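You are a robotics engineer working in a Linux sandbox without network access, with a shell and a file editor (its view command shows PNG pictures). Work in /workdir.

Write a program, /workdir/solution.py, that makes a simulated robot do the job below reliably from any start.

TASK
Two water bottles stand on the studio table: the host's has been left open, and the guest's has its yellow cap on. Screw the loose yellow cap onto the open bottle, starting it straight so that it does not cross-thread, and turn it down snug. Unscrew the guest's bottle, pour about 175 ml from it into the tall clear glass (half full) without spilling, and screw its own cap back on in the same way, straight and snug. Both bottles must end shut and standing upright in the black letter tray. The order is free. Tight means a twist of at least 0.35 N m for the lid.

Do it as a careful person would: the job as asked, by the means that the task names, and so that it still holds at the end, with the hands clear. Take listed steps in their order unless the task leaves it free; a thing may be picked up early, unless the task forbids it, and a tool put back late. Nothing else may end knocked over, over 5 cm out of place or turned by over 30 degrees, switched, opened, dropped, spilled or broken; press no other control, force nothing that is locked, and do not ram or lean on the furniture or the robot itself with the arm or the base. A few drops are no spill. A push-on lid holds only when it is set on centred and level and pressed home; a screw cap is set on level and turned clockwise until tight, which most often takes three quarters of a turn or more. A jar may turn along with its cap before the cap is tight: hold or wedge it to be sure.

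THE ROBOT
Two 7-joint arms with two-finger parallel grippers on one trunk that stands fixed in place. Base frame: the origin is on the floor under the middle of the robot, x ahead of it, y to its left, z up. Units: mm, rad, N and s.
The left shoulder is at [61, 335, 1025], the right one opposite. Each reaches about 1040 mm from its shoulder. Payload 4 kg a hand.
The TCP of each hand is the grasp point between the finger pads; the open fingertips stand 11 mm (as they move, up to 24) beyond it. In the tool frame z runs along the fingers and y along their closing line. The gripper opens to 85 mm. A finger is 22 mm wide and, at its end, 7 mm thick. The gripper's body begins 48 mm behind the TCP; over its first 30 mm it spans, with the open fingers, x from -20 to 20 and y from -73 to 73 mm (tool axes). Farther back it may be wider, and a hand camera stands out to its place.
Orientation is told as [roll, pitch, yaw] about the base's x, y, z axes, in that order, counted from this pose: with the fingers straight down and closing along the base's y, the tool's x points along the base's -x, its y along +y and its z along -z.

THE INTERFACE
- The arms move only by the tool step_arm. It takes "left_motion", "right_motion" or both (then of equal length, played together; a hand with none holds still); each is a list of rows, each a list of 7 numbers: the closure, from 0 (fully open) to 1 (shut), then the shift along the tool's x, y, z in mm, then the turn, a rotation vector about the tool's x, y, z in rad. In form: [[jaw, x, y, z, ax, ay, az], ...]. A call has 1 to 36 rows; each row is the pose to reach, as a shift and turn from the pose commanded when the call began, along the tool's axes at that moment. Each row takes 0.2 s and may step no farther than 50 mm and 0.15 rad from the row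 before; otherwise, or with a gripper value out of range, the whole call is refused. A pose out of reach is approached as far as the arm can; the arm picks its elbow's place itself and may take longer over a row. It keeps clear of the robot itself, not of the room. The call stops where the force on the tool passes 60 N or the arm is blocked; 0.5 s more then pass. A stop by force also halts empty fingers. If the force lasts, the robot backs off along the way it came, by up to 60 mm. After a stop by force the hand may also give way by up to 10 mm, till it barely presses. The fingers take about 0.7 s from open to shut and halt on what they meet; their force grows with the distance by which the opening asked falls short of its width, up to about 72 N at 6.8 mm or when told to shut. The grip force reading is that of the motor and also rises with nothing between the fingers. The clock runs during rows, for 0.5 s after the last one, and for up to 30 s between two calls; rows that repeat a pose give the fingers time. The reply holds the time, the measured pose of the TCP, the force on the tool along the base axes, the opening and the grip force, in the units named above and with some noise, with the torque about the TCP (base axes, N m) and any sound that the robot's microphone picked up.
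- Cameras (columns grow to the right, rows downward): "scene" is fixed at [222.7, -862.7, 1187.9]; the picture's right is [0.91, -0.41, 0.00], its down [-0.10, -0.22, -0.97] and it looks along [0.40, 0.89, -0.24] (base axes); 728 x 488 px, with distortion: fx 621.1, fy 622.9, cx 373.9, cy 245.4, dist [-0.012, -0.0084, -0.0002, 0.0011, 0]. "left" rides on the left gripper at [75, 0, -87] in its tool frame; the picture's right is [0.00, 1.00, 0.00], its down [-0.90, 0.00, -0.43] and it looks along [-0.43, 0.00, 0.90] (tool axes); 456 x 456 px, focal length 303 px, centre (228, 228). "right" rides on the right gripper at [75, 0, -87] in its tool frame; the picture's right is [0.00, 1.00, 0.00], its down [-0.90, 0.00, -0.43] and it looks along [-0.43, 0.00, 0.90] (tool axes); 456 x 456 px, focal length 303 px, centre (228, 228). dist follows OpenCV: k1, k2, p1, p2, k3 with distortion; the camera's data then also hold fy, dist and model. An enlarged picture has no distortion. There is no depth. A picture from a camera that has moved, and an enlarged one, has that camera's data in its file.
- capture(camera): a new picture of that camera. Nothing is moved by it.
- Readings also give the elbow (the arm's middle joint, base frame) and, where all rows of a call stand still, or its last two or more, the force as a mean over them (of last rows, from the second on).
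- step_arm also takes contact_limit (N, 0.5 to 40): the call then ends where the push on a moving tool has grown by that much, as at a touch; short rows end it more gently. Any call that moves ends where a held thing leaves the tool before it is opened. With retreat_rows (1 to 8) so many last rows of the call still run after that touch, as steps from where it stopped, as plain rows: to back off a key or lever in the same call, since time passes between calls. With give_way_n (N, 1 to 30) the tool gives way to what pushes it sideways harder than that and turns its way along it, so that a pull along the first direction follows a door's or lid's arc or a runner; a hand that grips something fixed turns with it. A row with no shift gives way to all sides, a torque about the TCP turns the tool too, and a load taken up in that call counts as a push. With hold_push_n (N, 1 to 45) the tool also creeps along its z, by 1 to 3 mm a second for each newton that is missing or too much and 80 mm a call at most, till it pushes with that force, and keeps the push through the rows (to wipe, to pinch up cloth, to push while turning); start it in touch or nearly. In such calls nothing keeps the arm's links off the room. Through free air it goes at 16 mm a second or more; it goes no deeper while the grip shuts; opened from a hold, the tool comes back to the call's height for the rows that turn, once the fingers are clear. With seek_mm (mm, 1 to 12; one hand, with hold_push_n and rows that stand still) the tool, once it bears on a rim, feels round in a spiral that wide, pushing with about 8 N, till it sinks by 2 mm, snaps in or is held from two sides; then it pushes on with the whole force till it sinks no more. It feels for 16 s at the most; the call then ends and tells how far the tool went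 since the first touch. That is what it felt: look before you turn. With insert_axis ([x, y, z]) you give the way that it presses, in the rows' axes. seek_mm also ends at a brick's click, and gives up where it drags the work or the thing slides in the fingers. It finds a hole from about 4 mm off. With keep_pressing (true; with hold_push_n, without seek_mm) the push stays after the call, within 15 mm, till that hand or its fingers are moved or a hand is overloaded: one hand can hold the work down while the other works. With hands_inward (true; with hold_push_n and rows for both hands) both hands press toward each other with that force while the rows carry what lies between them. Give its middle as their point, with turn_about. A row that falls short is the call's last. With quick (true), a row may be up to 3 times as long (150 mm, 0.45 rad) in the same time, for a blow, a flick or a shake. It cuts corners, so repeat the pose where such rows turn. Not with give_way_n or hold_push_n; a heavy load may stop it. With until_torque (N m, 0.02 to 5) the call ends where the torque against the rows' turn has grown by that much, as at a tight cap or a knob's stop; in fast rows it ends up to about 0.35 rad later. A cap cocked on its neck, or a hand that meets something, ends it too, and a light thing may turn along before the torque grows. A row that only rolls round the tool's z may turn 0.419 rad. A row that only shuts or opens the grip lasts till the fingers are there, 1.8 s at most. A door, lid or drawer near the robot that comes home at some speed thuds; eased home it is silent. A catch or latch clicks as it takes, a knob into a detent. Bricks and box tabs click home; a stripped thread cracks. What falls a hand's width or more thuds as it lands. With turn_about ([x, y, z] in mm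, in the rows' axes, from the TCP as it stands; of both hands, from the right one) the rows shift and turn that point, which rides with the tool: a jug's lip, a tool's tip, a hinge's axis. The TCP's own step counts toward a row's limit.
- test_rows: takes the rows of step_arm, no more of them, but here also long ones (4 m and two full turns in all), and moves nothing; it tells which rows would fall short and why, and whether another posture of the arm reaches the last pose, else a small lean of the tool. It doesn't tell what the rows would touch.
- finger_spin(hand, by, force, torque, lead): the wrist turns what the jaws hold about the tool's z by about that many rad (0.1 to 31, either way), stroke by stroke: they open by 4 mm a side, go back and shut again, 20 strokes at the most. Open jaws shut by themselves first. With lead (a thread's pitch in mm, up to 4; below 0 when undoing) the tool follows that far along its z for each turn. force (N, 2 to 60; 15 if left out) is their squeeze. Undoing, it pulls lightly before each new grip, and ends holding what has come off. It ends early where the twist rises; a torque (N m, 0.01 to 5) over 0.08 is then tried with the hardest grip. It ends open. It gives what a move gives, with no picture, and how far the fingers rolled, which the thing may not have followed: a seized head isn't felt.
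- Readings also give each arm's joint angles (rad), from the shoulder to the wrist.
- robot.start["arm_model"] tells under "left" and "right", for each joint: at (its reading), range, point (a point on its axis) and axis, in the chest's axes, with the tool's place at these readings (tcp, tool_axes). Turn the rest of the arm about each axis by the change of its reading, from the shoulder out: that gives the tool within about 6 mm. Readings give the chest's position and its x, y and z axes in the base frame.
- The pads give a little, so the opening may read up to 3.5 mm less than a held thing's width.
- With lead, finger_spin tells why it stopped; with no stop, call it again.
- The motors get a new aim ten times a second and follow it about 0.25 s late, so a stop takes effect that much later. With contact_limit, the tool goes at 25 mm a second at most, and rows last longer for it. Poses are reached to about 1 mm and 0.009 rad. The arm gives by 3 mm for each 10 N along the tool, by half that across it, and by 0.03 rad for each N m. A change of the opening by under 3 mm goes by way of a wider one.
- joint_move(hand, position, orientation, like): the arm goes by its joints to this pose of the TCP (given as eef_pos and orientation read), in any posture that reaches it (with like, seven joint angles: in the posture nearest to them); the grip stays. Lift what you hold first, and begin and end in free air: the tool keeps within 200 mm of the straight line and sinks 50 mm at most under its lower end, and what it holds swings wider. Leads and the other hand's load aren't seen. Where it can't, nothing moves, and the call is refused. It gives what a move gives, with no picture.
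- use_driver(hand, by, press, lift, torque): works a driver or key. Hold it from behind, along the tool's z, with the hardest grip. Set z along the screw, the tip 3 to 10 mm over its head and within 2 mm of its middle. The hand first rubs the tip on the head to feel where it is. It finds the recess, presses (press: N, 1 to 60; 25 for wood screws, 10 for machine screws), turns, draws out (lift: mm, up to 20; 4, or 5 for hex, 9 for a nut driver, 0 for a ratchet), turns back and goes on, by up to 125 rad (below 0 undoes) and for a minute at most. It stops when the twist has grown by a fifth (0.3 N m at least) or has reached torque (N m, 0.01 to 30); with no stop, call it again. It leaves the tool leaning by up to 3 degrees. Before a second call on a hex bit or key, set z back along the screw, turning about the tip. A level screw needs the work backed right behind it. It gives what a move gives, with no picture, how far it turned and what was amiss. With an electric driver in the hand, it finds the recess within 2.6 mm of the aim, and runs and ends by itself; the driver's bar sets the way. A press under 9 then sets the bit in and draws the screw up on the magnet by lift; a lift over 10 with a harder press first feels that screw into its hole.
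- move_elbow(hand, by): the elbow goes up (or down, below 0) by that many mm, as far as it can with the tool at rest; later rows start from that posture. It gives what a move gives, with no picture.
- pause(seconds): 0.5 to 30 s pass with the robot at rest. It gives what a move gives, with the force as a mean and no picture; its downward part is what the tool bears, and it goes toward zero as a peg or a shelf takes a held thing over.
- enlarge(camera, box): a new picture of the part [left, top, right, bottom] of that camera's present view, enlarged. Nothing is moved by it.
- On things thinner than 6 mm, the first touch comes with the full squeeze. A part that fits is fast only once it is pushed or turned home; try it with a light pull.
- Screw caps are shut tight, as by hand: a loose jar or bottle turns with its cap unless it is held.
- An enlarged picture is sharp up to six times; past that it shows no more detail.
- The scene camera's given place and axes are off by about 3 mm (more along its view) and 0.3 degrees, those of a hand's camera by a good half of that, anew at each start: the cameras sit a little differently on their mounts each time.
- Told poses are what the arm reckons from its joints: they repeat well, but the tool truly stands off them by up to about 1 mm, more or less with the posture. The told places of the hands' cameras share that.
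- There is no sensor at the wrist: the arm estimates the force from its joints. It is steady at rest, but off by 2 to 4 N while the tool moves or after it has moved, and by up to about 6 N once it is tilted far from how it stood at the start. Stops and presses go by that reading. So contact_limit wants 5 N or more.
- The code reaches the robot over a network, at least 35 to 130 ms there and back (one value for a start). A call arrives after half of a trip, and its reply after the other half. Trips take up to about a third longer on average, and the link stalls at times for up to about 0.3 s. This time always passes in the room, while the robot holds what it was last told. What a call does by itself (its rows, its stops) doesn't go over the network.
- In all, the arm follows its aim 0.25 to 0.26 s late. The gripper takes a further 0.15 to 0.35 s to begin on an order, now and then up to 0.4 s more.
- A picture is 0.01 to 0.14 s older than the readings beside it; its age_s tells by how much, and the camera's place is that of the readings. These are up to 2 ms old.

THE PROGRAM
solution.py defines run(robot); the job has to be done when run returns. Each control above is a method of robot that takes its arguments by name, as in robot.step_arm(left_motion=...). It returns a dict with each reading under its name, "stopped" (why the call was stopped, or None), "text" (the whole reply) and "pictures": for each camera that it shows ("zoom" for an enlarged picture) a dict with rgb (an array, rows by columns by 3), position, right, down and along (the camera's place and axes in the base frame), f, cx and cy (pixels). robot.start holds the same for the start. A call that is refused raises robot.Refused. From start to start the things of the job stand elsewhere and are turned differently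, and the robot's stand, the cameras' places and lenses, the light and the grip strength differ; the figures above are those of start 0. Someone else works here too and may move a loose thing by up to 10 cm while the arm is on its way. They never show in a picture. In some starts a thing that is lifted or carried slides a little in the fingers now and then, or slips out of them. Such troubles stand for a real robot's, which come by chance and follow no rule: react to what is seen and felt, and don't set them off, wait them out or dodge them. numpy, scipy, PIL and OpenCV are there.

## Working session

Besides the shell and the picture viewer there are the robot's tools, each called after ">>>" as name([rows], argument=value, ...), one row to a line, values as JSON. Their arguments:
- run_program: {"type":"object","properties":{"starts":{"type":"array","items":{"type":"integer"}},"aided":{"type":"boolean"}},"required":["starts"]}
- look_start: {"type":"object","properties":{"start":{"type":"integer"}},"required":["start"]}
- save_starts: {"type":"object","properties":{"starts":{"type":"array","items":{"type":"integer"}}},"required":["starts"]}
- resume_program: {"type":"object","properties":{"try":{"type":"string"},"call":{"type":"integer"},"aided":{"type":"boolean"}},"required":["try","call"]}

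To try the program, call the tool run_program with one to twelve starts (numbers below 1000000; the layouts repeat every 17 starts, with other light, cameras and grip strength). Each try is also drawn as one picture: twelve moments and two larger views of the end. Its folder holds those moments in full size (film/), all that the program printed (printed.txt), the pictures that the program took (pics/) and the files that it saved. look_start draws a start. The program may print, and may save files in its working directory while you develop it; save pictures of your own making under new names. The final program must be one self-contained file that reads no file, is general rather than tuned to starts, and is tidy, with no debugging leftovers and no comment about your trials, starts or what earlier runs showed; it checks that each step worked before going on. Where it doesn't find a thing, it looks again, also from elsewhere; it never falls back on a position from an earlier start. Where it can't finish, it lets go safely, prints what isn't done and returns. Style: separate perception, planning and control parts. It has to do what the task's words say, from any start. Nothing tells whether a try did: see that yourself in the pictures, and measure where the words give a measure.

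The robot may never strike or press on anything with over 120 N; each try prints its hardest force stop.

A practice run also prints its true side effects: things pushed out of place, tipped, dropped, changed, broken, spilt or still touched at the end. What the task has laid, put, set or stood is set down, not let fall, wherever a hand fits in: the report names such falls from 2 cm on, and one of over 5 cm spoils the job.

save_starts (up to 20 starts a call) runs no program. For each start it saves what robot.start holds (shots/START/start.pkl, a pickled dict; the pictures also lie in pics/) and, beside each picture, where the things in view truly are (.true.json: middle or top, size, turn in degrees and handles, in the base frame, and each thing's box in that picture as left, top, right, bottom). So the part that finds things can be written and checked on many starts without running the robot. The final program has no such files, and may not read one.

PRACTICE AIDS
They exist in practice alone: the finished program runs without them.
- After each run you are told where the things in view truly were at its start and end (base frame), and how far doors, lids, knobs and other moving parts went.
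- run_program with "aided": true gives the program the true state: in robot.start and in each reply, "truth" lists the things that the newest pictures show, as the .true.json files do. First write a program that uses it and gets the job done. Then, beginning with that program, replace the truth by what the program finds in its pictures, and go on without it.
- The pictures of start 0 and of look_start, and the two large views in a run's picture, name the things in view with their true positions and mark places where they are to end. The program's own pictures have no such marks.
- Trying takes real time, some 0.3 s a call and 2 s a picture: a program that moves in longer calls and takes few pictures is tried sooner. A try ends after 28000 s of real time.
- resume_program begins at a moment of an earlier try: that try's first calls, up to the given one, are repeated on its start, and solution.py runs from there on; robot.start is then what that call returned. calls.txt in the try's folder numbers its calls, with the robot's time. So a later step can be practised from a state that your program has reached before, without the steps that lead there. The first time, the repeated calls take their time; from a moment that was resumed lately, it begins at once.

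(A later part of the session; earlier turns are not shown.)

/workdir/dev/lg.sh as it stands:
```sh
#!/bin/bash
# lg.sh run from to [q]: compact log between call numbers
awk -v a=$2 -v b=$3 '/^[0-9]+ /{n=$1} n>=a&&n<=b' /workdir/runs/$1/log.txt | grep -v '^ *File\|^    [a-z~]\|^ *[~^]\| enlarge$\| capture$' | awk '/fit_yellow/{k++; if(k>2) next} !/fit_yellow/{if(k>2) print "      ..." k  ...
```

>>> run_program(starts=[0,2,1,10,11,9,15,12,13,6,16,14], aided=true)

```text
start 0: the program ran to its end; ended at 604 s after 319 calls; force stops 0; side effects: none; picture: runs/018_start0/film.png
truly, at the start (base frame, mm): water bottle middle [648.0, -359.0, 856.0], turned 138.0 degrees; letter tray middle [570.0, -50.0, 782.0], turned 0.0 degrees; water bottle middle [537.0, 204.0, 856.0], turned -65.0 degrees; tall glass middle [626.0, 311.0, 825.0], turned 60.0 degrees; lid middle [537.0, 204.0, 960.0], turned -65.0 degrees; guest boom swivel middle [754.0, 121.0, 847.0], turned to -0.0 degrees (shut 0.0, open 40.0)
truly, at the end (base frame, mm): water bottle middle [620.0, -152.0, 860.0], turned 151.0 degrees; letter tray middle [570.0, -50.0, 782.0], turned 0.0 degrees; water bottle middle [544.0, 0.0, 860.0], turned -61.0 degrees; tall glass middle [626.0, 311.0, 825.0], turned 60.0 degrees
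truly, parts that move: guest boom swivel turns from 0 (shut) to 40 (open) degrees: -0 at the start, -0 to -0 on the way, -0 at the end; dial turns from 0 (shut) to 355 (open) degrees: 0 at the start, 0 to 0 on the way, 0 at the end; host boom swivel turns from 0 (shut) to 40 (open) degrees: -0 at the start, -0 to -0 on the way, -0 at the end; host boom arm turns from 0 (shut) to 45 (open) degrees: -0 at the start, -0 to -0 on the way, -0 at the end; guest gain knob turns from 0 (shut) to 270 (open) degrees: 135 at the start, 135 to 135 on the way, 135 at the end
MODE 0 invert
INJECT before pick_cap
Trouble: the host's cap slipped out of the right hand.
The host's cap has slid by 3.4 mm.
The host's bottle is shut: 272 degrees, 0.56 N m.
The glass holds about 174 ml.
The guest's cap has slid by 0.7 mm.
The guest's bottle is shut: 262 degrees, 0.73 N m.
The job is done.

start 2: the program ran to its end; ended at 737 s after 390 calls; force stops 0; side effects: none; picture: runs/018_start2/film.png
truly, at the start (base frame, mm): water bottle middle [580.0, -311.0, 856.0], turned 90.0 degrees; letter tray middle [520.0, 0.0, 782.0], turned 0.0 degrees; water bottle middle [630.0, 230.0, 856.0], turned -129.0 degrees; tall glass middle [626.0, 401.0, 825.0], turned 6.0 degrees; lid middle [630.0, 230.0, 960.0], turned -129.0 degrees; music fader middle [480.0, -735.0, 788.0], slid to 0.0 (shut 0.0, open 60.0); guest fader middle [540.0, -635.0, 788.0], slid to 60.0 (shut 0.0, open 60.0)
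truly, at the end (base frame, mm): water bottle middle [567.0, -105.0, 860.0], turned 74.0 degrees; letter tray middle [519.0, 0.0, 782.0], turned 0.0 degrees; water bottle middle [493.0, 47.0, 860.0], turned -122.0 degrees; tall glass middle [626.0, 401.0, 825.0], turned 6.0 degrees
truly, parts that move: music fader slides from 0 (shut) to 60 (open) mm: 0 at the start, 0 to 0 on the way, 0 at the end; guest fader slides from 0 (shut) to 60 (open) mm: 60 at the start, 60 to 60 on the way, 60 at the end; guest boom swivel turns from 0 (shut) to 40 (open) degrees: -0 at the start, -0 to -0 on the way, -0 at the end; dial turns from 0 (shut) to 355 (open) degrees: 0 at the start, 0 to 0 on the way, 0 at the end; host boom swivel turns from 0 (shut) to 40 (open) degrees: -0 at the start, -0 to -0 on the way, -0 at the end; guest mute button slides from 0 (shut) to 2 (open) mm: -0 at the start, -0 to -0 on the way, -0 at the end; guest gain knob turns from 0 (shut) to 270 (open) degrees: 135 at the start, 135 to 135 on the way, 135 at the end; host boom arm turns from 0 (shut) to 45 (open) degrees: -0 at the start, -0 to -0 on the way, -0 at the end
MODE 2 edge
INJECT before pick_cap
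Trouble: injected.
The host's cap has slid by 6.7 mm.
The host's bottle is shut: 270 degrees, 0.61 N m.
The glass holds about 182 ml.
The guest's bottle is shut: 259 degrees, 0.78 N m.
The job is done.

start 1: the program ran to its end; ended at 586 s after 313 calls; force stops 0; side effects: none; picture: runs/018_start1/film.png
truly, at the start (base frame, mm): water bottle middle [633.0, -353.0, 856.0], turned 132.0 degrees; letter tray middle [570.0, -50.0, 782.0], turned 0.0 degrees; water bottle middle [510.0, 241.0, 856.0], turned 0.0 degrees; tall glass middle [585.0, 425.0, 825.0], turned 38.0 degrees; lid middle [510.0, 241.0, 960.0], turned 0.0 degrees; guest boom swivel middle [754.0, 121.0, 847.0], turned to -0.0 degrees (shut 0.0, open 40.0); guest fader middle [590.0, -685.0, 788.0], slid to 60.0 (shut 0.0, open 60.0)
truly, at the end (base frame, mm): water bottle middle [621.0, -146.0, 860.0], turned 140.0 degrees; letter tray middle [570.0, -50.0, 782.0], turned 0.0 degrees; water bottle middle [523.0, -4.0, 860.0], turned 4.0 degrees; tall glass middle [585.0, 425.0, 825.0], turned 38.0 degrees
truly, parts that move: guest boom swivel turns from 0 (shut) to 40 (open) degrees: -0 at the start, -0 to -0 on the way, -0 at the end; guest fader slides from 0 (shut) to 60 (open) mm: 60 at the start, 60 to 60 on the way, 60 at the end; dial turns from 0 (shut) to 355 (open) degrees: 0 at the start, 0 to 0 on the way, 0 at the end; host boom swivel turns from 0 (shut) to 40 (open) degrees: -0 at the start, -0 to -0 on the way, -0 at the end; host boom arm turns from 0 (shut) to 45 (open) degrees: -0 at the start, -0 to -0 on the way, -0 at the end; guest gain knob turns from 0 (shut) to 270 (open) degrees: 135 at the start, 135 to 135 on the way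, 135 at the end; host gain knob turns from 0 (shut) to 270 (open) degrees: 135 at the start, 135 to 135 on the way, 135 at the end
MODE 1 offhigh
The host's bottle is shut: 271 degrees, 0.66 N m.
INJECT after withdraw
Trouble: the guest's cap slipped out of the right hand.
The glass holds about 175 ml.
The guest's bottle is shut: 263 degrees, 0.57 N m.
The job is done.

start 10: the program ran to its end; ended at 1201 s after 610 calls; force stops 0; side effects: none; picture: runs/018_start10/film.png
truly, at the start (base frame, mm): water bottle middle [549.0, -305.0, 856.0], turned -131.0 degrees; letter tray middle [520.0, -50.0, 782.0], turned 0.0 degrees; water bottle middle [516.0, 206.0, 856.0], turned -6.0 degrees; tall glass middle [572.0, 373.0, 825.0], turned -115.0 degrees; lid middle [516.0, 206.0, 960.0], turned -6.0 degrees; guest boom swivel middle [704.0, 121.0, 847.0], turned to -0.0 degrees (shut 0.0, open 40.0); lid middle [450.0, -320.0, 756.0], turned -90.0 degrees; host boom swivel middle [714.0, -237.0, 847.0], turned to -0.0 degrees (shut 0.0, open 40.0)
truly, at the end (base frame, mm): water bottle middle [469.0, -93.0, 860.0], turned -111.0 degrees; letter tray middle [521.0, -44.0, 782.0], turned 1.0 degrees; water bottle middle [515.0, 35.0, 860.0], turned 4.0 degrees; tall glass middle [572.0, 373.0, 825.0], turned -115.0 degrees; lid middle [469.0, -93.0, 964.0], turned -179.0 degrees
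truly, parts that move: guest boom swivel turns from 0 (shut) to 40 (open) degrees: -0 at the start, -0 to -0 on the way, -0 at the end; host boom swivel turns from 0 (shut) to 40 (open) degrees: -0 at the start, -0 to -0 on the way, -0 at the end; dial turns from 0 (shut) to 355 (open) degrees: 0 at the start, 0 to 0 on the way, 0 at the end; guest fader slides from 0 (shut) to 60 (open) mm: 60 at the start, 60 to 60 on the way, 60 at the end; guest mute button slides from 0 (shut) to 2 (open) mm: -0 at the start, -0 to -0 on the way, -0 at the end; guest gain knob turns from 0 (shut) to 270 (open) degrees: 135 at the start, 135 to 135 on the way, 135 at the end; host boom arm turns from 0 (shut) to 45 (open) degrees: -0 at the start, -0 to -0 on the way, -0 at the end; guest boom arm turns from 0 (shut) to 45 (open) degrees: -0 at the start, -0 to -0 on the way, -0 at the end
MODE 10 watch
The host's cap has slid by 4.7 mm.
The host's bottle is shut: 273 degrees, 0.57 N m.
The guest's bottle has slid by 30.1 mm.
Trouble: the guest's bottle is sliding out of the left hand.
INJECT after tilt
Trouble: the guest's cap slipped out of the right hand.
Trouble: the guest's cap slipped out of the right hand.
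Trouble: the guest's cap slipped out of the right hand.
The guest's bottle has slid by 5.7 mm.
The glass holds about 179 ml.
The guest's bottle is shut: 263 degrees, 0.56 N m.
The job is done.

start 11: the program ran to its end; ended at 717 s after 382 calls; force stops 0; side effects: none; picture: runs/018_start11/film.png
truly, at the start (base frame, mm): water bottle middle [625.0, -310.0, 856.0], turned 73.0 degrees; letter tray middle [570.0, 0.0, 782.0], turned 0.0 degrees; water bottle middle [517.0, 254.0, 856.0], turned -165.0 degrees; tall glass middle [546.0, 535.0, 825.0], turned -112.0 degrees; lid middle [517.0, 254.0, 960.0], turned -165.0 degrees; lid middle [500.0, -270.0, 756.0], turned -90.0 degrees; host boom swivel middle [764.0, -187.0, 847.0], turned to -0.0 degrees (shut 0.0, open 40.0)
truly, at the end (base frame, mm): water bottle middle [594.0, -100.0, 860.0], turned 95.0 degrees; letter tray middle [570.0, 0.0, 782.0], turned 0.0 degrees; water bottle middle [520.0, 49.0, 860.0], turned -167.0 degrees; tall glass middle [546.0, 535.0, 825.0], turned -112.0 degrees
truly, parts that move: host boom swivel turns from 0 (shut) to 40 (open) degrees: -0 at the start, -0 to -0 on the way, -0 at the end; dial turns from 0 (shut) to 355 (open) degrees: 0 at the start, 0 to 0 on the way, 0 at the end; guest fader slides from 0 (shut) to 60 (open) mm: 60 at the start, 60 to 60 on the way, 60 at the end; guest mute button slides from 0 (shut) to 2 (open) mm: -0 at the start, -0 to -0 on the way, -0 at the end; guest gain knob turns from 0 (shut) to 270 (open) degrees: 135 at the start, 135 to 135 on the way, 135 at the end; host fader slides from 0 (shut) to 60 (open) mm: 60 at the start, 60 to 60 on the way, 60 at the end; host mute button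 slides from 0 (shut) to 2 (open) mm: -0 at the start, -0 to -0 on the way, -0 at the end; guest boom swivel turns from 0 (shut) to 40 (open) degrees: -0 at the start, -0 to -0 on the way, -0 at the end
MODE 11 beside
INJECT after swing
Trouble: the host's cap slipped out of the right hand.
The host's bottle is shut: 271 degrees, 0.56 N m.
The glass holds about 178 ml.
The guest's bottle is shut: 258 degrees, 0.54 N m.
The job is done.

start 9: the program ran to its end; ended at 641 s after 337 calls; force stops 0; side effects: none; picture: runs/018_start9/film.png
truly, at the start (base frame, mm): water bottle middle [601.0, -321.0, 856.0], turned -114.0 degrees; letter tray middle [570.0, 0.0, 782.0], turned 0.0 degrees; water bottle middle [573.0, 272.0, 856.0], turned 62.0 degrees; tall glass middle [563.0, 483.0, 825.0], turned 24.0 degrees; lid middle [573.0, 272.0, 960.0], turned 62.0 degrees; lid middle [500.0, -270.0, 756.0], turned -90.0 degrees; host boom swivel middle [764.0, -187.0, 847.0], turned to -0.0 degrees (shut 0.0, open 40.0)
truly, at the end (base frame, mm): water bottle middle [597.0, -100.0, 860.0], turned -92.0 degrees; letter tray middle [570.0, 0.0, 782.0], turned 0.0 degrees; water bottle middle [519.0, 59.0, 860.0], turned 64.0 degrees; tall glass middle [563.0, 483.0, 825.0], turned 24.0 degrees
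truly, parts that move: host boom swivel turns from 0 (shut) to 40 (open) degrees: -0 at the start, -0 to -0 on the way, -0 at the end; dial turns from 0 (shut) to 355 (open) degrees: 0 at the start, 0 to 0 on the way, 0 at the end; guest fader slides from 0 (shut) to 60 (open) mm: 60 at the start, 60 to 60 on the way, 60 at the end; guest mute button slides from 0 (shut) to 2 (open) mm: -0 at the start, -0 to -0 on the way, -0 at the end; music fader slides from 0 (shut) to 60 (open) mm: 0 at the start, 0 to 0 on the way, 0 at the end; guest gain knob turns from 0 (shut) to 270 (open) degrees: 135 at the start, 135 to 135 on the way, 135 at the end; host gain knob turns from 0 (shut) to 270 (open) degrees: 135 at the start, 135 to 135 on the way, 135 at the end; host mute button slides from 0 (shut) to 2 (open) mm: -0 at the start, -0 to -0 on the way, -0 at the end
MODE 9 far
INJECT before seat_cap
Trouble: the host's cap slipped out of the right hand.
The host's cap has slid by 5.5 mm.
The host's cap has slid by 2.0 mm.
The host's bottle is shut: 272 degrees, 0.55 N m.
The glass holds about 175 ml.
The guest's bottle has slid by 5.7 mm.
The guest's bottle is shut: 258 degrees, 0.60 N m.
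The job is done.

start 15: the program ran to its end; ended at 725 s after 389 calls; force stops 1, the hardest at 60 N; side effects: none; picture: runs/018_start15/film.png
truly, at the start (base frame, mm): water bottle middle [637.0, -324.0, 856.0], turned -5.0 degrees; letter tray middle [570.0, -50.0, 782.0], turned 0.0 degrees; water bottle middle [562.0, 214.0, 856.0], turned -102.0 degrees; tall glass middle [573.0, 421.0, 825.0], turned -126.0 degrees; lid middle [562.0, 214.0, 960.0], turned -103.0 degrees; lid middle [500.0, -320.0, 756.0], turned -90.0 degrees; guest boom swivel middle [754.0, 121.0, 847.0], turned to -0.0 degrees (shut 0.0, open 40.0); host boom swivel middle [764.0, -237.0, 847.0], turned to -0.0 degrees (shut 0.0, open 40.0)
truly, at the end (base frame, mm): water bottle middle [611.0, -164.0, 860.0], turned 4.0 degrees; letter tray middle [569.0, -51.0, 782.0], turned 0.0 degrees; water bottle middle [537.0, 6.0, 860.0], turned -116.0 degrees; tall glass middle [573.0, 421.0, 825.0], turned -126.0 degrees
truly, parts that move: guest boom swivel turns from 0 (shut) to 40 (open) degrees: -0 at the start, -0 to -0 on the way, -0 at the end; host boom swivel turns from 0 (shut) to 40 (open) degrees: -0 at the start, -0 to -0 on the way, -0 at the end; dial turns from 0 (shut) to 355 (open) degrees: 0 at the start, 0 to 0 on the way, 0 at the end; guest fader slides from 0 (shut) to 60 (open) mm: 60 at the start, 60 to 60 on the way, 60 at the end; host boom arm turns from 0 (shut) to 45 (open) degrees: -0 at the start, -0 to -0 on the way, -0 at the end; guest gain knob turns from 0 (shut) to 270 (open) degrees: 135 at the start, 135 to 135 on the way, 135 at the end; guest mute button slides from 0 (shut) to 2 (open) mm: -0 at the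 start, -0 to -0 on the way, -0 at the end; host fader slides from 0 (shut) to 60 (open) mm: 60 at the start, 60 to 60 on the way, 60 at the end
MODE 15 farleft
The host's bottle has slid by 33.5 mm.
Trouble: the host's bottle is sliding out of the left hand.
The host's bottle is 20 mm from where it was.
The host's bottle has slid by 4.2 mm.
Trouble: the host's cap slipped out of the right hand.
INJECT before seat_cap
Trouble: the right hand did not get through: stopped in row 14 (right hand): the force on the tool passed its limit at 60 N (the readings are from after the stop); the commanded pose is now the measured one.
The host's cap has slid by 11.4 mm.
The host's bottle is shut: 272 degrees, 0.59 N m.
The glass holds about 174 ml.
The guest's bottle has slid by 10.2 mm.
The guest's cap has slid by 5.4 mm.
The guest's cap has slid by 0.8 mm.
The guest's bottle is shut: 256 degrees, 0.52 N m.
The job is done.

start 12: the program ran to its end; ended at 659 s after 343 calls; force stops 0; side effects: none; picture: runs/018_start12/film.png
truly, at the start (base frame, mm): water bottle middle [605.0, -293.0, 856.0], turned -30.0 degrees; letter tray middle [520.0, 0.0, 782.0], turned 0.0 degrees; water bottle middle [487.0, 261.0, 856.0], turned -134.0 degrees; tall glass middle [517.0, 515.0, 825.0], turned -51.0 degrees; lid middle [487.0, 261.0, 960.0], turned -134.0 degrees; lid middle [450.0, -270.0, 756.0], turned -90.0 degrees; host boom swivel middle [714.0, -187.0, 847.0], turned to -0.0 degrees (shut 0.0, open 40.0)
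truly, at the end (base frame, mm): water bottle middle [562.0, -92.0, 860.0], turned 23.0 degrees; letter tray middle [520.0, 0.0, 782.0], turned 0.0 degrees; water bottle middle [475.0, 76.0, 860.0], turned -123.0 degrees; tall glass middle [517.0, 515.0, 825.0], turned -51.0 degrees
truly, parts that move: host boom swivel turns from 0 (shut) to 40 (open) degrees: -0 at the start, -0 to -0 on the way, -0 at the end; dial turns from 0 (shut) to 355 (open) degrees: 0 at the start, 0 to 0 on the way, 0 at the end; host boom arm turns from 0 (shut) to 45 (open) degrees: -0 at the start, -0 to -0 on the way, -0 at the end; guest fader slides from 0 (shut) to 60 (open) mm: 60 at the start, 60 to 60 on the way, 60 at the end; guest mute button slides from 0 (shut) to 2 (open) mm: -0 at the start, -0 to -0 on the way, -0 at the end; guest gain knob turns from 0 (shut) to 270 (open) degrees: 135 at the start, 135 to 135 on the way, 135 at the end; guest boom swivel turns from 0 (shut) to 40 (open) degrees: -0 at the start, -0 to -0 on the way, -0 at the end
MODE 12 high
The host's bottle has slid by 32.8 mm.
Trouble: the host's bottle is sliding out of the left hand.
INJECT after swing
Trouble: the host's cap slipped out of the right hand.
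The host's bottle is shut: 274 degrees, 0.70 N m.
The glass holds about 182 ml.
The guest's cap has slid by 6.9 mm.
The guest's bottle is shut: 260 degrees, 0.54 N m.
The job is done.

start 13: the program ran to its end; ended at 631 s after 338 calls; force stops 0; side effects: none; picture: runs/018_start13/film.png
truly, at the start (base frame, mm): water bottle middle [533.0, -377.0, 856.0], turned 102.0 degrees; letter tray middle [520.0, -100.0, 782.0], turned 0.0 degrees; water bottle middle [612.0, 142.0, 856.0], turned 81.0 degrees; tall glass middle [474.0, 277.0, 825.0], turned 75.0 degrees; lid middle [612.0, 142.0, 960.0], turned 81.0 degrees; guest boom swivel middle [704.0, 71.0, 847.0], turned to -0.0 degrees (shut 0.0, open 40.0); lid middle [450.0, -370.0, 756.0], turned -90.0 degrees
truly, at the end (base frame, mm): water bottle middle [574.0, -200.0, 860.0], turned 114.0 degrees; letter tray middle [520.0, -100.0, 782.0], turned 0.0 degrees; water bottle middle [522.0, -49.0, 860.0], turned 84.0 degrees; tall glass middle [474.0, 277.0, 825.0], turned 75.0 degrees; lid middle [574.0, -200.0, 964.0], turned -56.0 degrees
truly, parts that move: guest boom swivel turns from 0 (shut) to 40 (open) degrees: -0 at the start, -0 to -0 on the way, -0 at the end; dial turns from 0 (shut) to 355 (open) degrees: 0 at the start, 0 to 0 on the way, 0 at the end; host boom swivel turns from 0 (shut) to 40 (open) degrees: -0 at the start, -0 to -0 on the way, -0 at the end; host boom arm turns from 0 (shut) to 45 (open) degrees: -0 at the start, -0 to -0 on the way, -0 at the end; guest fader slides from 0 (shut) to 60 (open) mm: 60 at the start, 60 to 60 on the way, 60 at the end; guest mute button slides from 0 (shut) to 2 (open) mm: -0 at the start, -0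 to -0 on the way, -0 at the end; guest gain knob turns from 0 (shut) to 270 (open) degrees: 135 at the start, 135 to 135 on the way, 135 at the end; guest boom arm turns from 0 (shut) to 45 (open) degrees: -0 at the start, -0 to -0 on the way, -0 at the end
MODE 13 swing
INJECT before seat_cap
Trouble: the host's cap slipped out of the right hand.
The host's cap has slid by 8.3 mm.
The host's cap has slid by 7.8 mm.
The host's bottle is shut: 575 degrees, 0.55 N m.
The glass holds about 181 ml.
The guest's bottle is shut: 264 degrees, 0.58 N m.
The job is done.

start 6: the program ran to its end; ended at 607 s after 336 calls; force stops 0; side effects: none; picture: runs/018_start6/film.png
truly, at the start (base frame, mm): water bottle middle [591.0, -337.0, 856.0], turned -105.0 degrees; letter tray middle [520.0, -50.0, 782.0], turned 0.0 degrees; water bottle middle [637.0, 196.0, 856.0], turned -14.0 degrees; tall glass middle [476.0, 216.0, 825.0], turned 24.0 degrees; lid middle [637.0, 196.0, 960.0], turned -14.0 degrees
truly, at the end (base frame, mm): water bottle middle [570.0, -150.0, 860.0], turned -91.0 degrees; letter tray middle [520.0, -50.0, 782.0], turned 0.0 degrees; water bottle middle [470.0, -49.0, 860.0], turned -5.0 degrees; tall glass middle [476.0, 216.0, 825.0], turned 24.0 degrees; lid middle [570.0, -150.0, 964.0], turned -179.0 degrees; lid middle [470.0, -49.0, 964.0], turned 170.0 degrees
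truly, parts that move: guest boom swivel turns from 0 (shut) to 40 (open) degrees: -0 at the start, -0 to -0 on the way, -0 at the end; host boom swivel turns from 0 (shut) to 40 (open) degrees: -0 at the start, -0 to -0 on the way, -0 at the end; guest fader slides from 0 (shut) to 60 (open) mm: 60 at the start, 60 to 60 on the way, 60 at the end; guest mute button slides from 0 (shut) to 2 (open) mm: -0 at the start, -0 to -0 on the way, -0 at the end; guest gain knob turns from 0 (shut) to 270 (open) degrees: 135 at the start, 135 to 135 on the way, 135 at the end; host boom arm turns from 0 (shut) to 45 (open) degrees: -0 at the start, -0 to -0 on the way, -0 at the end; guest boom arm turns from 0 (shut) to 45 (open) degrees: -0 at the start, -0 to -0 on the way, -0 at the end; dial turns from 0 (shut) to 355 (open) degrees: 0 at the start, 0 to 0 on the way, 0 at the end
MODE 6 hover2
The host's bottle is shut: 271 degrees, 0.74 N m.
The glass holds about 181 ml.
INJECT before check_load
Trouble: the guest's cap slipped out of the right hand.
The guest's bottle is shut: 258 degrees, 0.53 N m.
The job is done.

start 16: the program ran to its end; ended at 608 s after 318 calls; force stops 0; side effects: none; picture: runs/018_start16/film.png
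truly, at the start (base frame, mm): water bottle middle [468.0, -305.0, 856.0], turned 91.0 degrees; letter tray middle [470.0, 0.0, 782.0], turned 0.0 degrees; water bottle middle [534.0, 218.0, 856.0], turned -2.0 degrees; tall glass middle [390.0, 465.0, 825.0], turned 97.0 degrees; lid middle [534.0, 218.0, 960.0], turned -2.0 degrees; lid middle [400.0, -270.0, 756.0], turned -90.0 degrees; host boom swivel middle [664.0, -187.0, 847.0], turned to -0.0 degrees (shut 0.0, open 40.0); binder clip middle [660.0, -290.0, 758.0], turned -70.0 degrees
truly, at the end (base frame, mm): water bottle middle [516.0, -98.0, 860.0], turned 131.0 degrees; letter tray middle [470.0, 0.0, 782.0], turned 0.0 degrees; water bottle middle [470.0, 52.0, 860.0], turned 9.0 degrees; tall glass middle [390.0, 465.0, 825.0], turned 97.0 degrees; lid middle [516.0, -98.0, 964.0], turned 165.0 degrees
truly, parts that move: host boom swivel turns from 0 (shut) to 40 (open) degrees: -0 at the start, -0 to -0 on the way, -0 at the end; guest boom swivel turns from 0 (shut) to 40 (open) degrees: -0 at the start, -0 to -0 on the way, -0 at the end; dial turns from 0 (shut) to 355 (open) degrees: 0 at the start, 0 to 0 on the way, 0 at the end; guest fader slides from 0 (shut) to 60 (open) mm: 60 at the start, 60 to 60 on the way, 60 at the end; guest mute button slides from 0 (shut) to 2 (open) mm: -0 at the start, -0 to -0 on the way, -0 at the end; guest gain knob turns from 0 (shut) to 270 (open) degrees: 135 at the start, 135 to 135 on the way, 135 at the end; host fader slides from 0 (shut) to 60 (open) mm: 60 at the start, 60 to 60 on the way, 60 at the end; host boom arm turns from 0 (shut) to 45 (open) degrees: -0 at the start, -0 to -0 on the way, -0 at the end
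MODE 16 offhigh
The host's bottle is shut: 270 degrees, 0.61 N m.
INJECT after withdraw
Trouble: the guest's cap slipped out of the right hand.
The glass holds about 183 ml.
The guest's bottle is shut: 265 degrees, 0.61 N m.
The job is done.

start 14: the program ran to its end; ended at 1734 s after 961 calls; force stops 0; side effects: water tipped; water tipped; script tray tipped; spilled 155 ml or g; spilled 99 ml, which were soaked up; script tray was pushed out of place; picture: runs/018_start14/film.png
truly, at the start (base frame, mm): water bottle middle [597.0, -369.0, 856.0], turned -9.0 degrees; letter tray middle [498.0, -112.0, 782.0], turned 13.0 degrees; water bottle middle [506.0, 152.0, 856.0], turned -91.0 degrees; tall glass middle [459.0, 442.0, 825.0], turned 129.0 degrees; lid middle [506.0, 152.0, 960.0], turned -91.0 degrees; guest boom swivel middle [704.0, 71.0, 847.0], turned to -0.0 degrees (shut 0.0, open 40.0)
truly, at the end (base frame, mm): water bottle middle [671.0, -6.0, 781.0], turned 101.0 degrees; letter tray middle [401.0, -141.0, 878.0], turned -13.0 degrees; water bottle middle [532.0, 22.0, 781.0], turned -25.0 degrees; tall glass middle [459.0, 442.0, 825.0], turned 129.0 degrees
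truly, parts that move: guest boom swivel turns from 0 (shut) to 40 (open) degrees: -0 at the start, -0 to -0 on the way, -0 at the end; dial turns from 0 (shut) to 355 (open) degrees: 0 at the start, 0 to 0 on the way, 0 at the end; host boom swivel turns from 0 (shut) to 40 (open) degrees: -0 at the start, -0 to -0 on the way, -0 at the end; host boom arm turns from 0 (shut) to 45 (open) degrees: -0 at the start, -0 to -0 on the way, -0 at the end; guest fader slides from 0 (shut) to 60 (open) mm: 60 at the start, 60 to 60 on the way, 60 at the end; guest gain knob turns from 0 (shut) to 270 (open) degrees: 135 at the start, 135 to 135 on the way, 135 at the end; host gain knob turns from 0 (shut) to 270 (open) degrees: 135 at the start, 135 to 135 on the way, 135 at the end
MODE 14 watch
The host's bottle is shut: 273 degrees, 0.57 N m.
The guest's bottle has slid by 5.6 mm.
INJECT after tilt
Trouble: the guest's cap slipped out of the right hand.
Trouble: the right hand met something on its way in.
Trouble: the right hand met something on its way in.
Trouble: the right hand met something on its way in.
Trouble: the right hand met something on its way in.
Trouble: the right hand met something on its way in.
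Trouble: the guest's cap slipped out of the right hand.
Trouble: the guest's bottle is nowhere to be seen.
Trouble: the guest's bottle is nowhere to be seen.
Trouble: the guest's bottle is nowhere to be seen.
Trouble: the host's bottle is nowhere to be seen.
Trouble: the host's bottle is nowhere to be seen.
Trouble: the host's bottle is nowhere to be seen.
Trouble: the host's bottle is nowhere to be seen.
Trouble: the host's bottle is nowhere to be seen.
Not done: the glass is not poured; the guest's bottle has not been shut snug; the bottles could not be checked.
```

```bash
cd /workdir/dev; r=018_start14; n=$(awk '/met something/{print last; exit} /^[0-9]+ /{last=$1}' ../runs/$r/log.txt); ./lg.sh $r $((n-8)) $((n+1)) | grep -v settle; echo ....; n=$(awk '/slipped out/{k++; if(k==2){print last; exit}} /^[0-9]+ /{last=$1}' ../runs/$r/log.txt); ./lg.sh $r $((n-14)) $((n+1)) | grep -v settle
```

```text
   fit_yellow 3 [499.1 -307.5 750.6] d[-0.3 0.4 0.6] sup 0.91
   cheapest reach the cap: 0.06273685187057125
246 swing/try_swing joint_move R p[499.1 -307.5 1099.8] F[-1 -0 0] Mz0.02 w50.0 g0 t473/1710
   fit_yellow 3 [497.8 -308.0 749.6] d[-1.3 -0.5 -0.4] sup 0.80
249 come_over/go R p[498.4 -308.2 820.9] F[-1 -0 -1] Mz0.01 w50.0 g0 t477/1717
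   fit_yellow 3 [498.6 -308.6 752.8] d[0.8 -0.6 2.8] sup 0.97
   cheapest turn the cap over: (array([ 474.84, -420.3 ,  750.  ]), np.float64(1.2217304763960306))
252 creep/feel R p[498.8 -308.7 782.8] F[0 -2 2] Mz-0.04 w50.0 g0 t481/1724 STOP r9 touch
253 creep/feel R p[499.0 -308.5 782.6] F[1 -1 4] Mz-0.01 w50.0 g1 t482/1728 STOP r4 touch
>>> Trouble: the right hand met something on its way in.
254 withdraw/go R p[500.0 -307.2 1099.0] F[1 -0 -2] Mz-0.07 w50.0 g0 t485/1733
....
446 withdraw/go L p[470.6 40.4 1099.7] F[2 -1 -4] Mz-0.27 w85.2 g0 t910/2493
447 swing/try_swing joint_move L p[330.3 520.4 1229.9] F[0 -2 -3] Mz-0.02 w85.2 g0 t920/2503
448 swing/try_swing joint_move R p[319.7 -300.4 1290.0] F[2 -0 -2] Mz0.26 w50.0 g0 t931/2515
   fit_yellow 3 [499.3 -307.3 750.6] d[0.7 1.3 0.6] sup 0.94
   cheapest reach the cap: 0.06321671638578179
451 swing/try_swing joint_move R p[499.6 -307.1 1099.5] F[-1 -0 -1] Mz0.20 w50.0 g0 t936/2522
   fit_yellow 3 [497.5 -307.8 750.0] d[-1.8 -0.6 -0.0] sup 0.81
454 come_over/go R p[496.8 -307.0 820.5] F[1 -1 -2] Mz-0.11 w50.0 g0 t940/2527
   fit_yellow 3 [498.5 -308.7 752.9] d[0.9 -0.9 2.9] sup 0.97
   cheapest turn the cap over: (array([ 474.84, -420.3 ,  750.  ]), np.float64(1.2217304763960306))
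457 creep/feel R p[497.6 -307.5 776.3] F[0 2 -0] Mz0.16 w50.0 g1 t944/2532
458 take/set_jaw R p[497.9 -308.6 777.1] F[-1 -2 -0] Mz0.49 w34.0 g58 t950/2541
   TRUE water bottle [585.0, -218.0, 860.0] tilt 0 yaw -9.0
   TRUE letter tray [525.0, -122.0, 782.0] tilt 0 yaw 5.0
   TRUE water bottle [527.0, -42.0, 860.0] tilt 0 yaw -95.0
   TRUE lid [498.0, -310.0, 757.0] tilt 180 yaw -127.0
   TRUE lid [585.0, -218.0, 964.0] tilt 0 yaw -122.0
459 take/pause L p[330.0 520.2 1230.1] F[-1 -0 -2] Mz0.02 w85.2 g0 R p[497.9 -308.6 777.1] F[-2 -2 2] Mz0.48 w34.0 g57 t951/2543
460 withdraw/go R p[499.1 -307.6 1099.3] F[1 -1 -0] Mz0.07 w25.2 g0 t956/2555 EXTRA {'heard': 'thud, thud'}
   TRUE water bottle [671.0, -6.0, 781.0] tilt 90 yaw 101.0
   TRUE letter tray [404.0, -141.0, 877.0] tilt 83 yaw -13.0
   TRUE water bottle [532.0, 22.0, 781.0] tilt 90 yaw -25.0
   TRUE lid [486.0, -496.0, 758.0] tilt 176 yaw 105.0
>>> Trouble: the guest's cap slipped out of the right hand.
461 release/set_jaw R p[499.1 -307.6 1099.2] F[1 -1 -0] Mz0.06 w40.0 g0 t957/2558
   TRUE letter tray [401.0, -141.0, 878.0] tilt 82 yaw -13.0
   TRUE lid [486.0, -496.0, 756.0] tilt 180 yaw 96.0
```

```bash
cd /workdir/dev; r=018_start10; for k in 2 3; do n=$(awk -v K=$k '/slipped out/{k++; if(k==K){print last; exit}} /^[0-9]+ /{last=$1}' ../runs/$r/log.txt); ./lg.sh $r $((n-7)) $((n+1)) | grep -v "settle\|fit_y\|fits"; echo ...; done; grep "TRUE letter" ../runs/$r/log.txt | uniq | head; n=$(awk '/TRUE letter tray \[521/{print last; exit} /^[0-9]+ /{last=$1}' ../runs/$r/log.txt); ./lg.sh $r $((n-4)) $((n)) | grep -v "settle\|fit_y\|fits"
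```

```text
349 creep/feel R p[500.4 -345.6 775.5] F[-1 -0 0] Mz0.20 w49.1 g0 t691/2240
350 take/set_jaw R p[500.9 -345.8 775.5] F[-1 -1 1] Mz0.23 w31.2 g30 t692/2242
   TRUE lid [501.0, -346.0, 757.0] tilt 0 yaw -52.0
351 take/pause L p[329.9 519.9 1229.6] F[-1 -1 3] Mz0.04 w85.2 g0 R p[500.8 -345.8 775.5] F[-1 -1 0] Mz0.22 w31.2 g31 t693/2244
353 pick_cap/go R p[501.5 -345.8 790.9] F[-2 -1 0] Mz0.03 w31.2 g30 t694/2248
   TRUE lid [501.0, -346.0, 772.0] tilt 0 yaw -52.0
355 withdraw/go R p[501.4 -346.6 1099.9] F[-1 -0 0] Mz-0.06 w24.8 g0 t700/2260 STOP r20 the held thing left the tool; the commanded pose is now the me
   TRUE lid [431.0, -342.0, 756.0] tilt 180 yaw -162.0
>>> Trouble: the guest's cap slipped out of the right hand.
356 release/set_jaw R p[501.4 -346.5 1099.9] F[-1 -0 0] Mz-0.06 w40.0 g0 t702/2262
...
431 come_over/go R p[501.1 -346.0 821.1] F[-2 -0 2] Mz-0.04 w49.7 g0 t868/2550
434 creep/feel R p[501.4 -344.9 775.6] F[-1 -1 2] Mz-0.10 w49.7 g0 t872/2556
435 take/set_jaw R p[501.5 -344.9 775.6] F[-1 -1 2] Mz-0.11 w31.2 g30 t874/2558
   TRUE lid [501.0, -345.0, 757.0] tilt 0 yaw 51.0
436 take/pause L p[330.2 520.6 1230.2] F[1 -1 2] Mz-0.01 w85.2 g0 R p[501.5 -344.9 775.6] F[-1 -0 2] Mz-0.10 w31.2 g30 t875/2560
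438 pick_cap/go R p[501.7 -345.2 790.7] F[-2 -1 -0] Mz-0.16 w31.2 g0 t876/2563
   TRUE lid [501.0, -345.0, 772.0] tilt 0 yaw 51.0
>>> Trouble: the guest's cap slipped out of the right hand.
439 release/set_jaw R p[501.7 -345.2 790.5] F[-1 -1 0] Mz-0.10 w40.4 g0 t877/2565
...
      TRUE letter tray [520.0, -50.0, 782.0] tilt 0 yaw 0.0
      TRUE letter tray [521.0, -44.0, 782.0] tilt 0 yaw 1.0
310 come_over/go R p[537.8 -190.9 824.7] F[-1 -1 2] Mz-0.09 w49.1 g0 t606/2085
   cheapest turn the cap over: (array([ 500.4 , -345.77,  750.  ]), np.float64(1.3962634015954636))
313 creep/feel R p[538.3 -190.3 782.5] F[-3 -0 6] Mz0.05 w49.1 g1 t610/2094
314 take/set_jaw R p[539.8 -192.2 784.9] F[-2 -3 10] Mz-0.06 w31.6 g31 t612/2098
   TRUE water bottle [469.0, -93.0, 860.0] tilt 0 yaw -111.0
   TRUE letter tray [521.0, -44.0, 782.0] tilt 0 yaw 1.0
   TRUE water bottle [519.0, 30.0, 860.0] tilt 0 yaw -6.0
   TRUE lid [539.0, -192.0, 760.0] tilt 180 yaw -53.0
   TRUE lid [469.0, -93.0, 964.0] tilt 0 yaw -179.0
```

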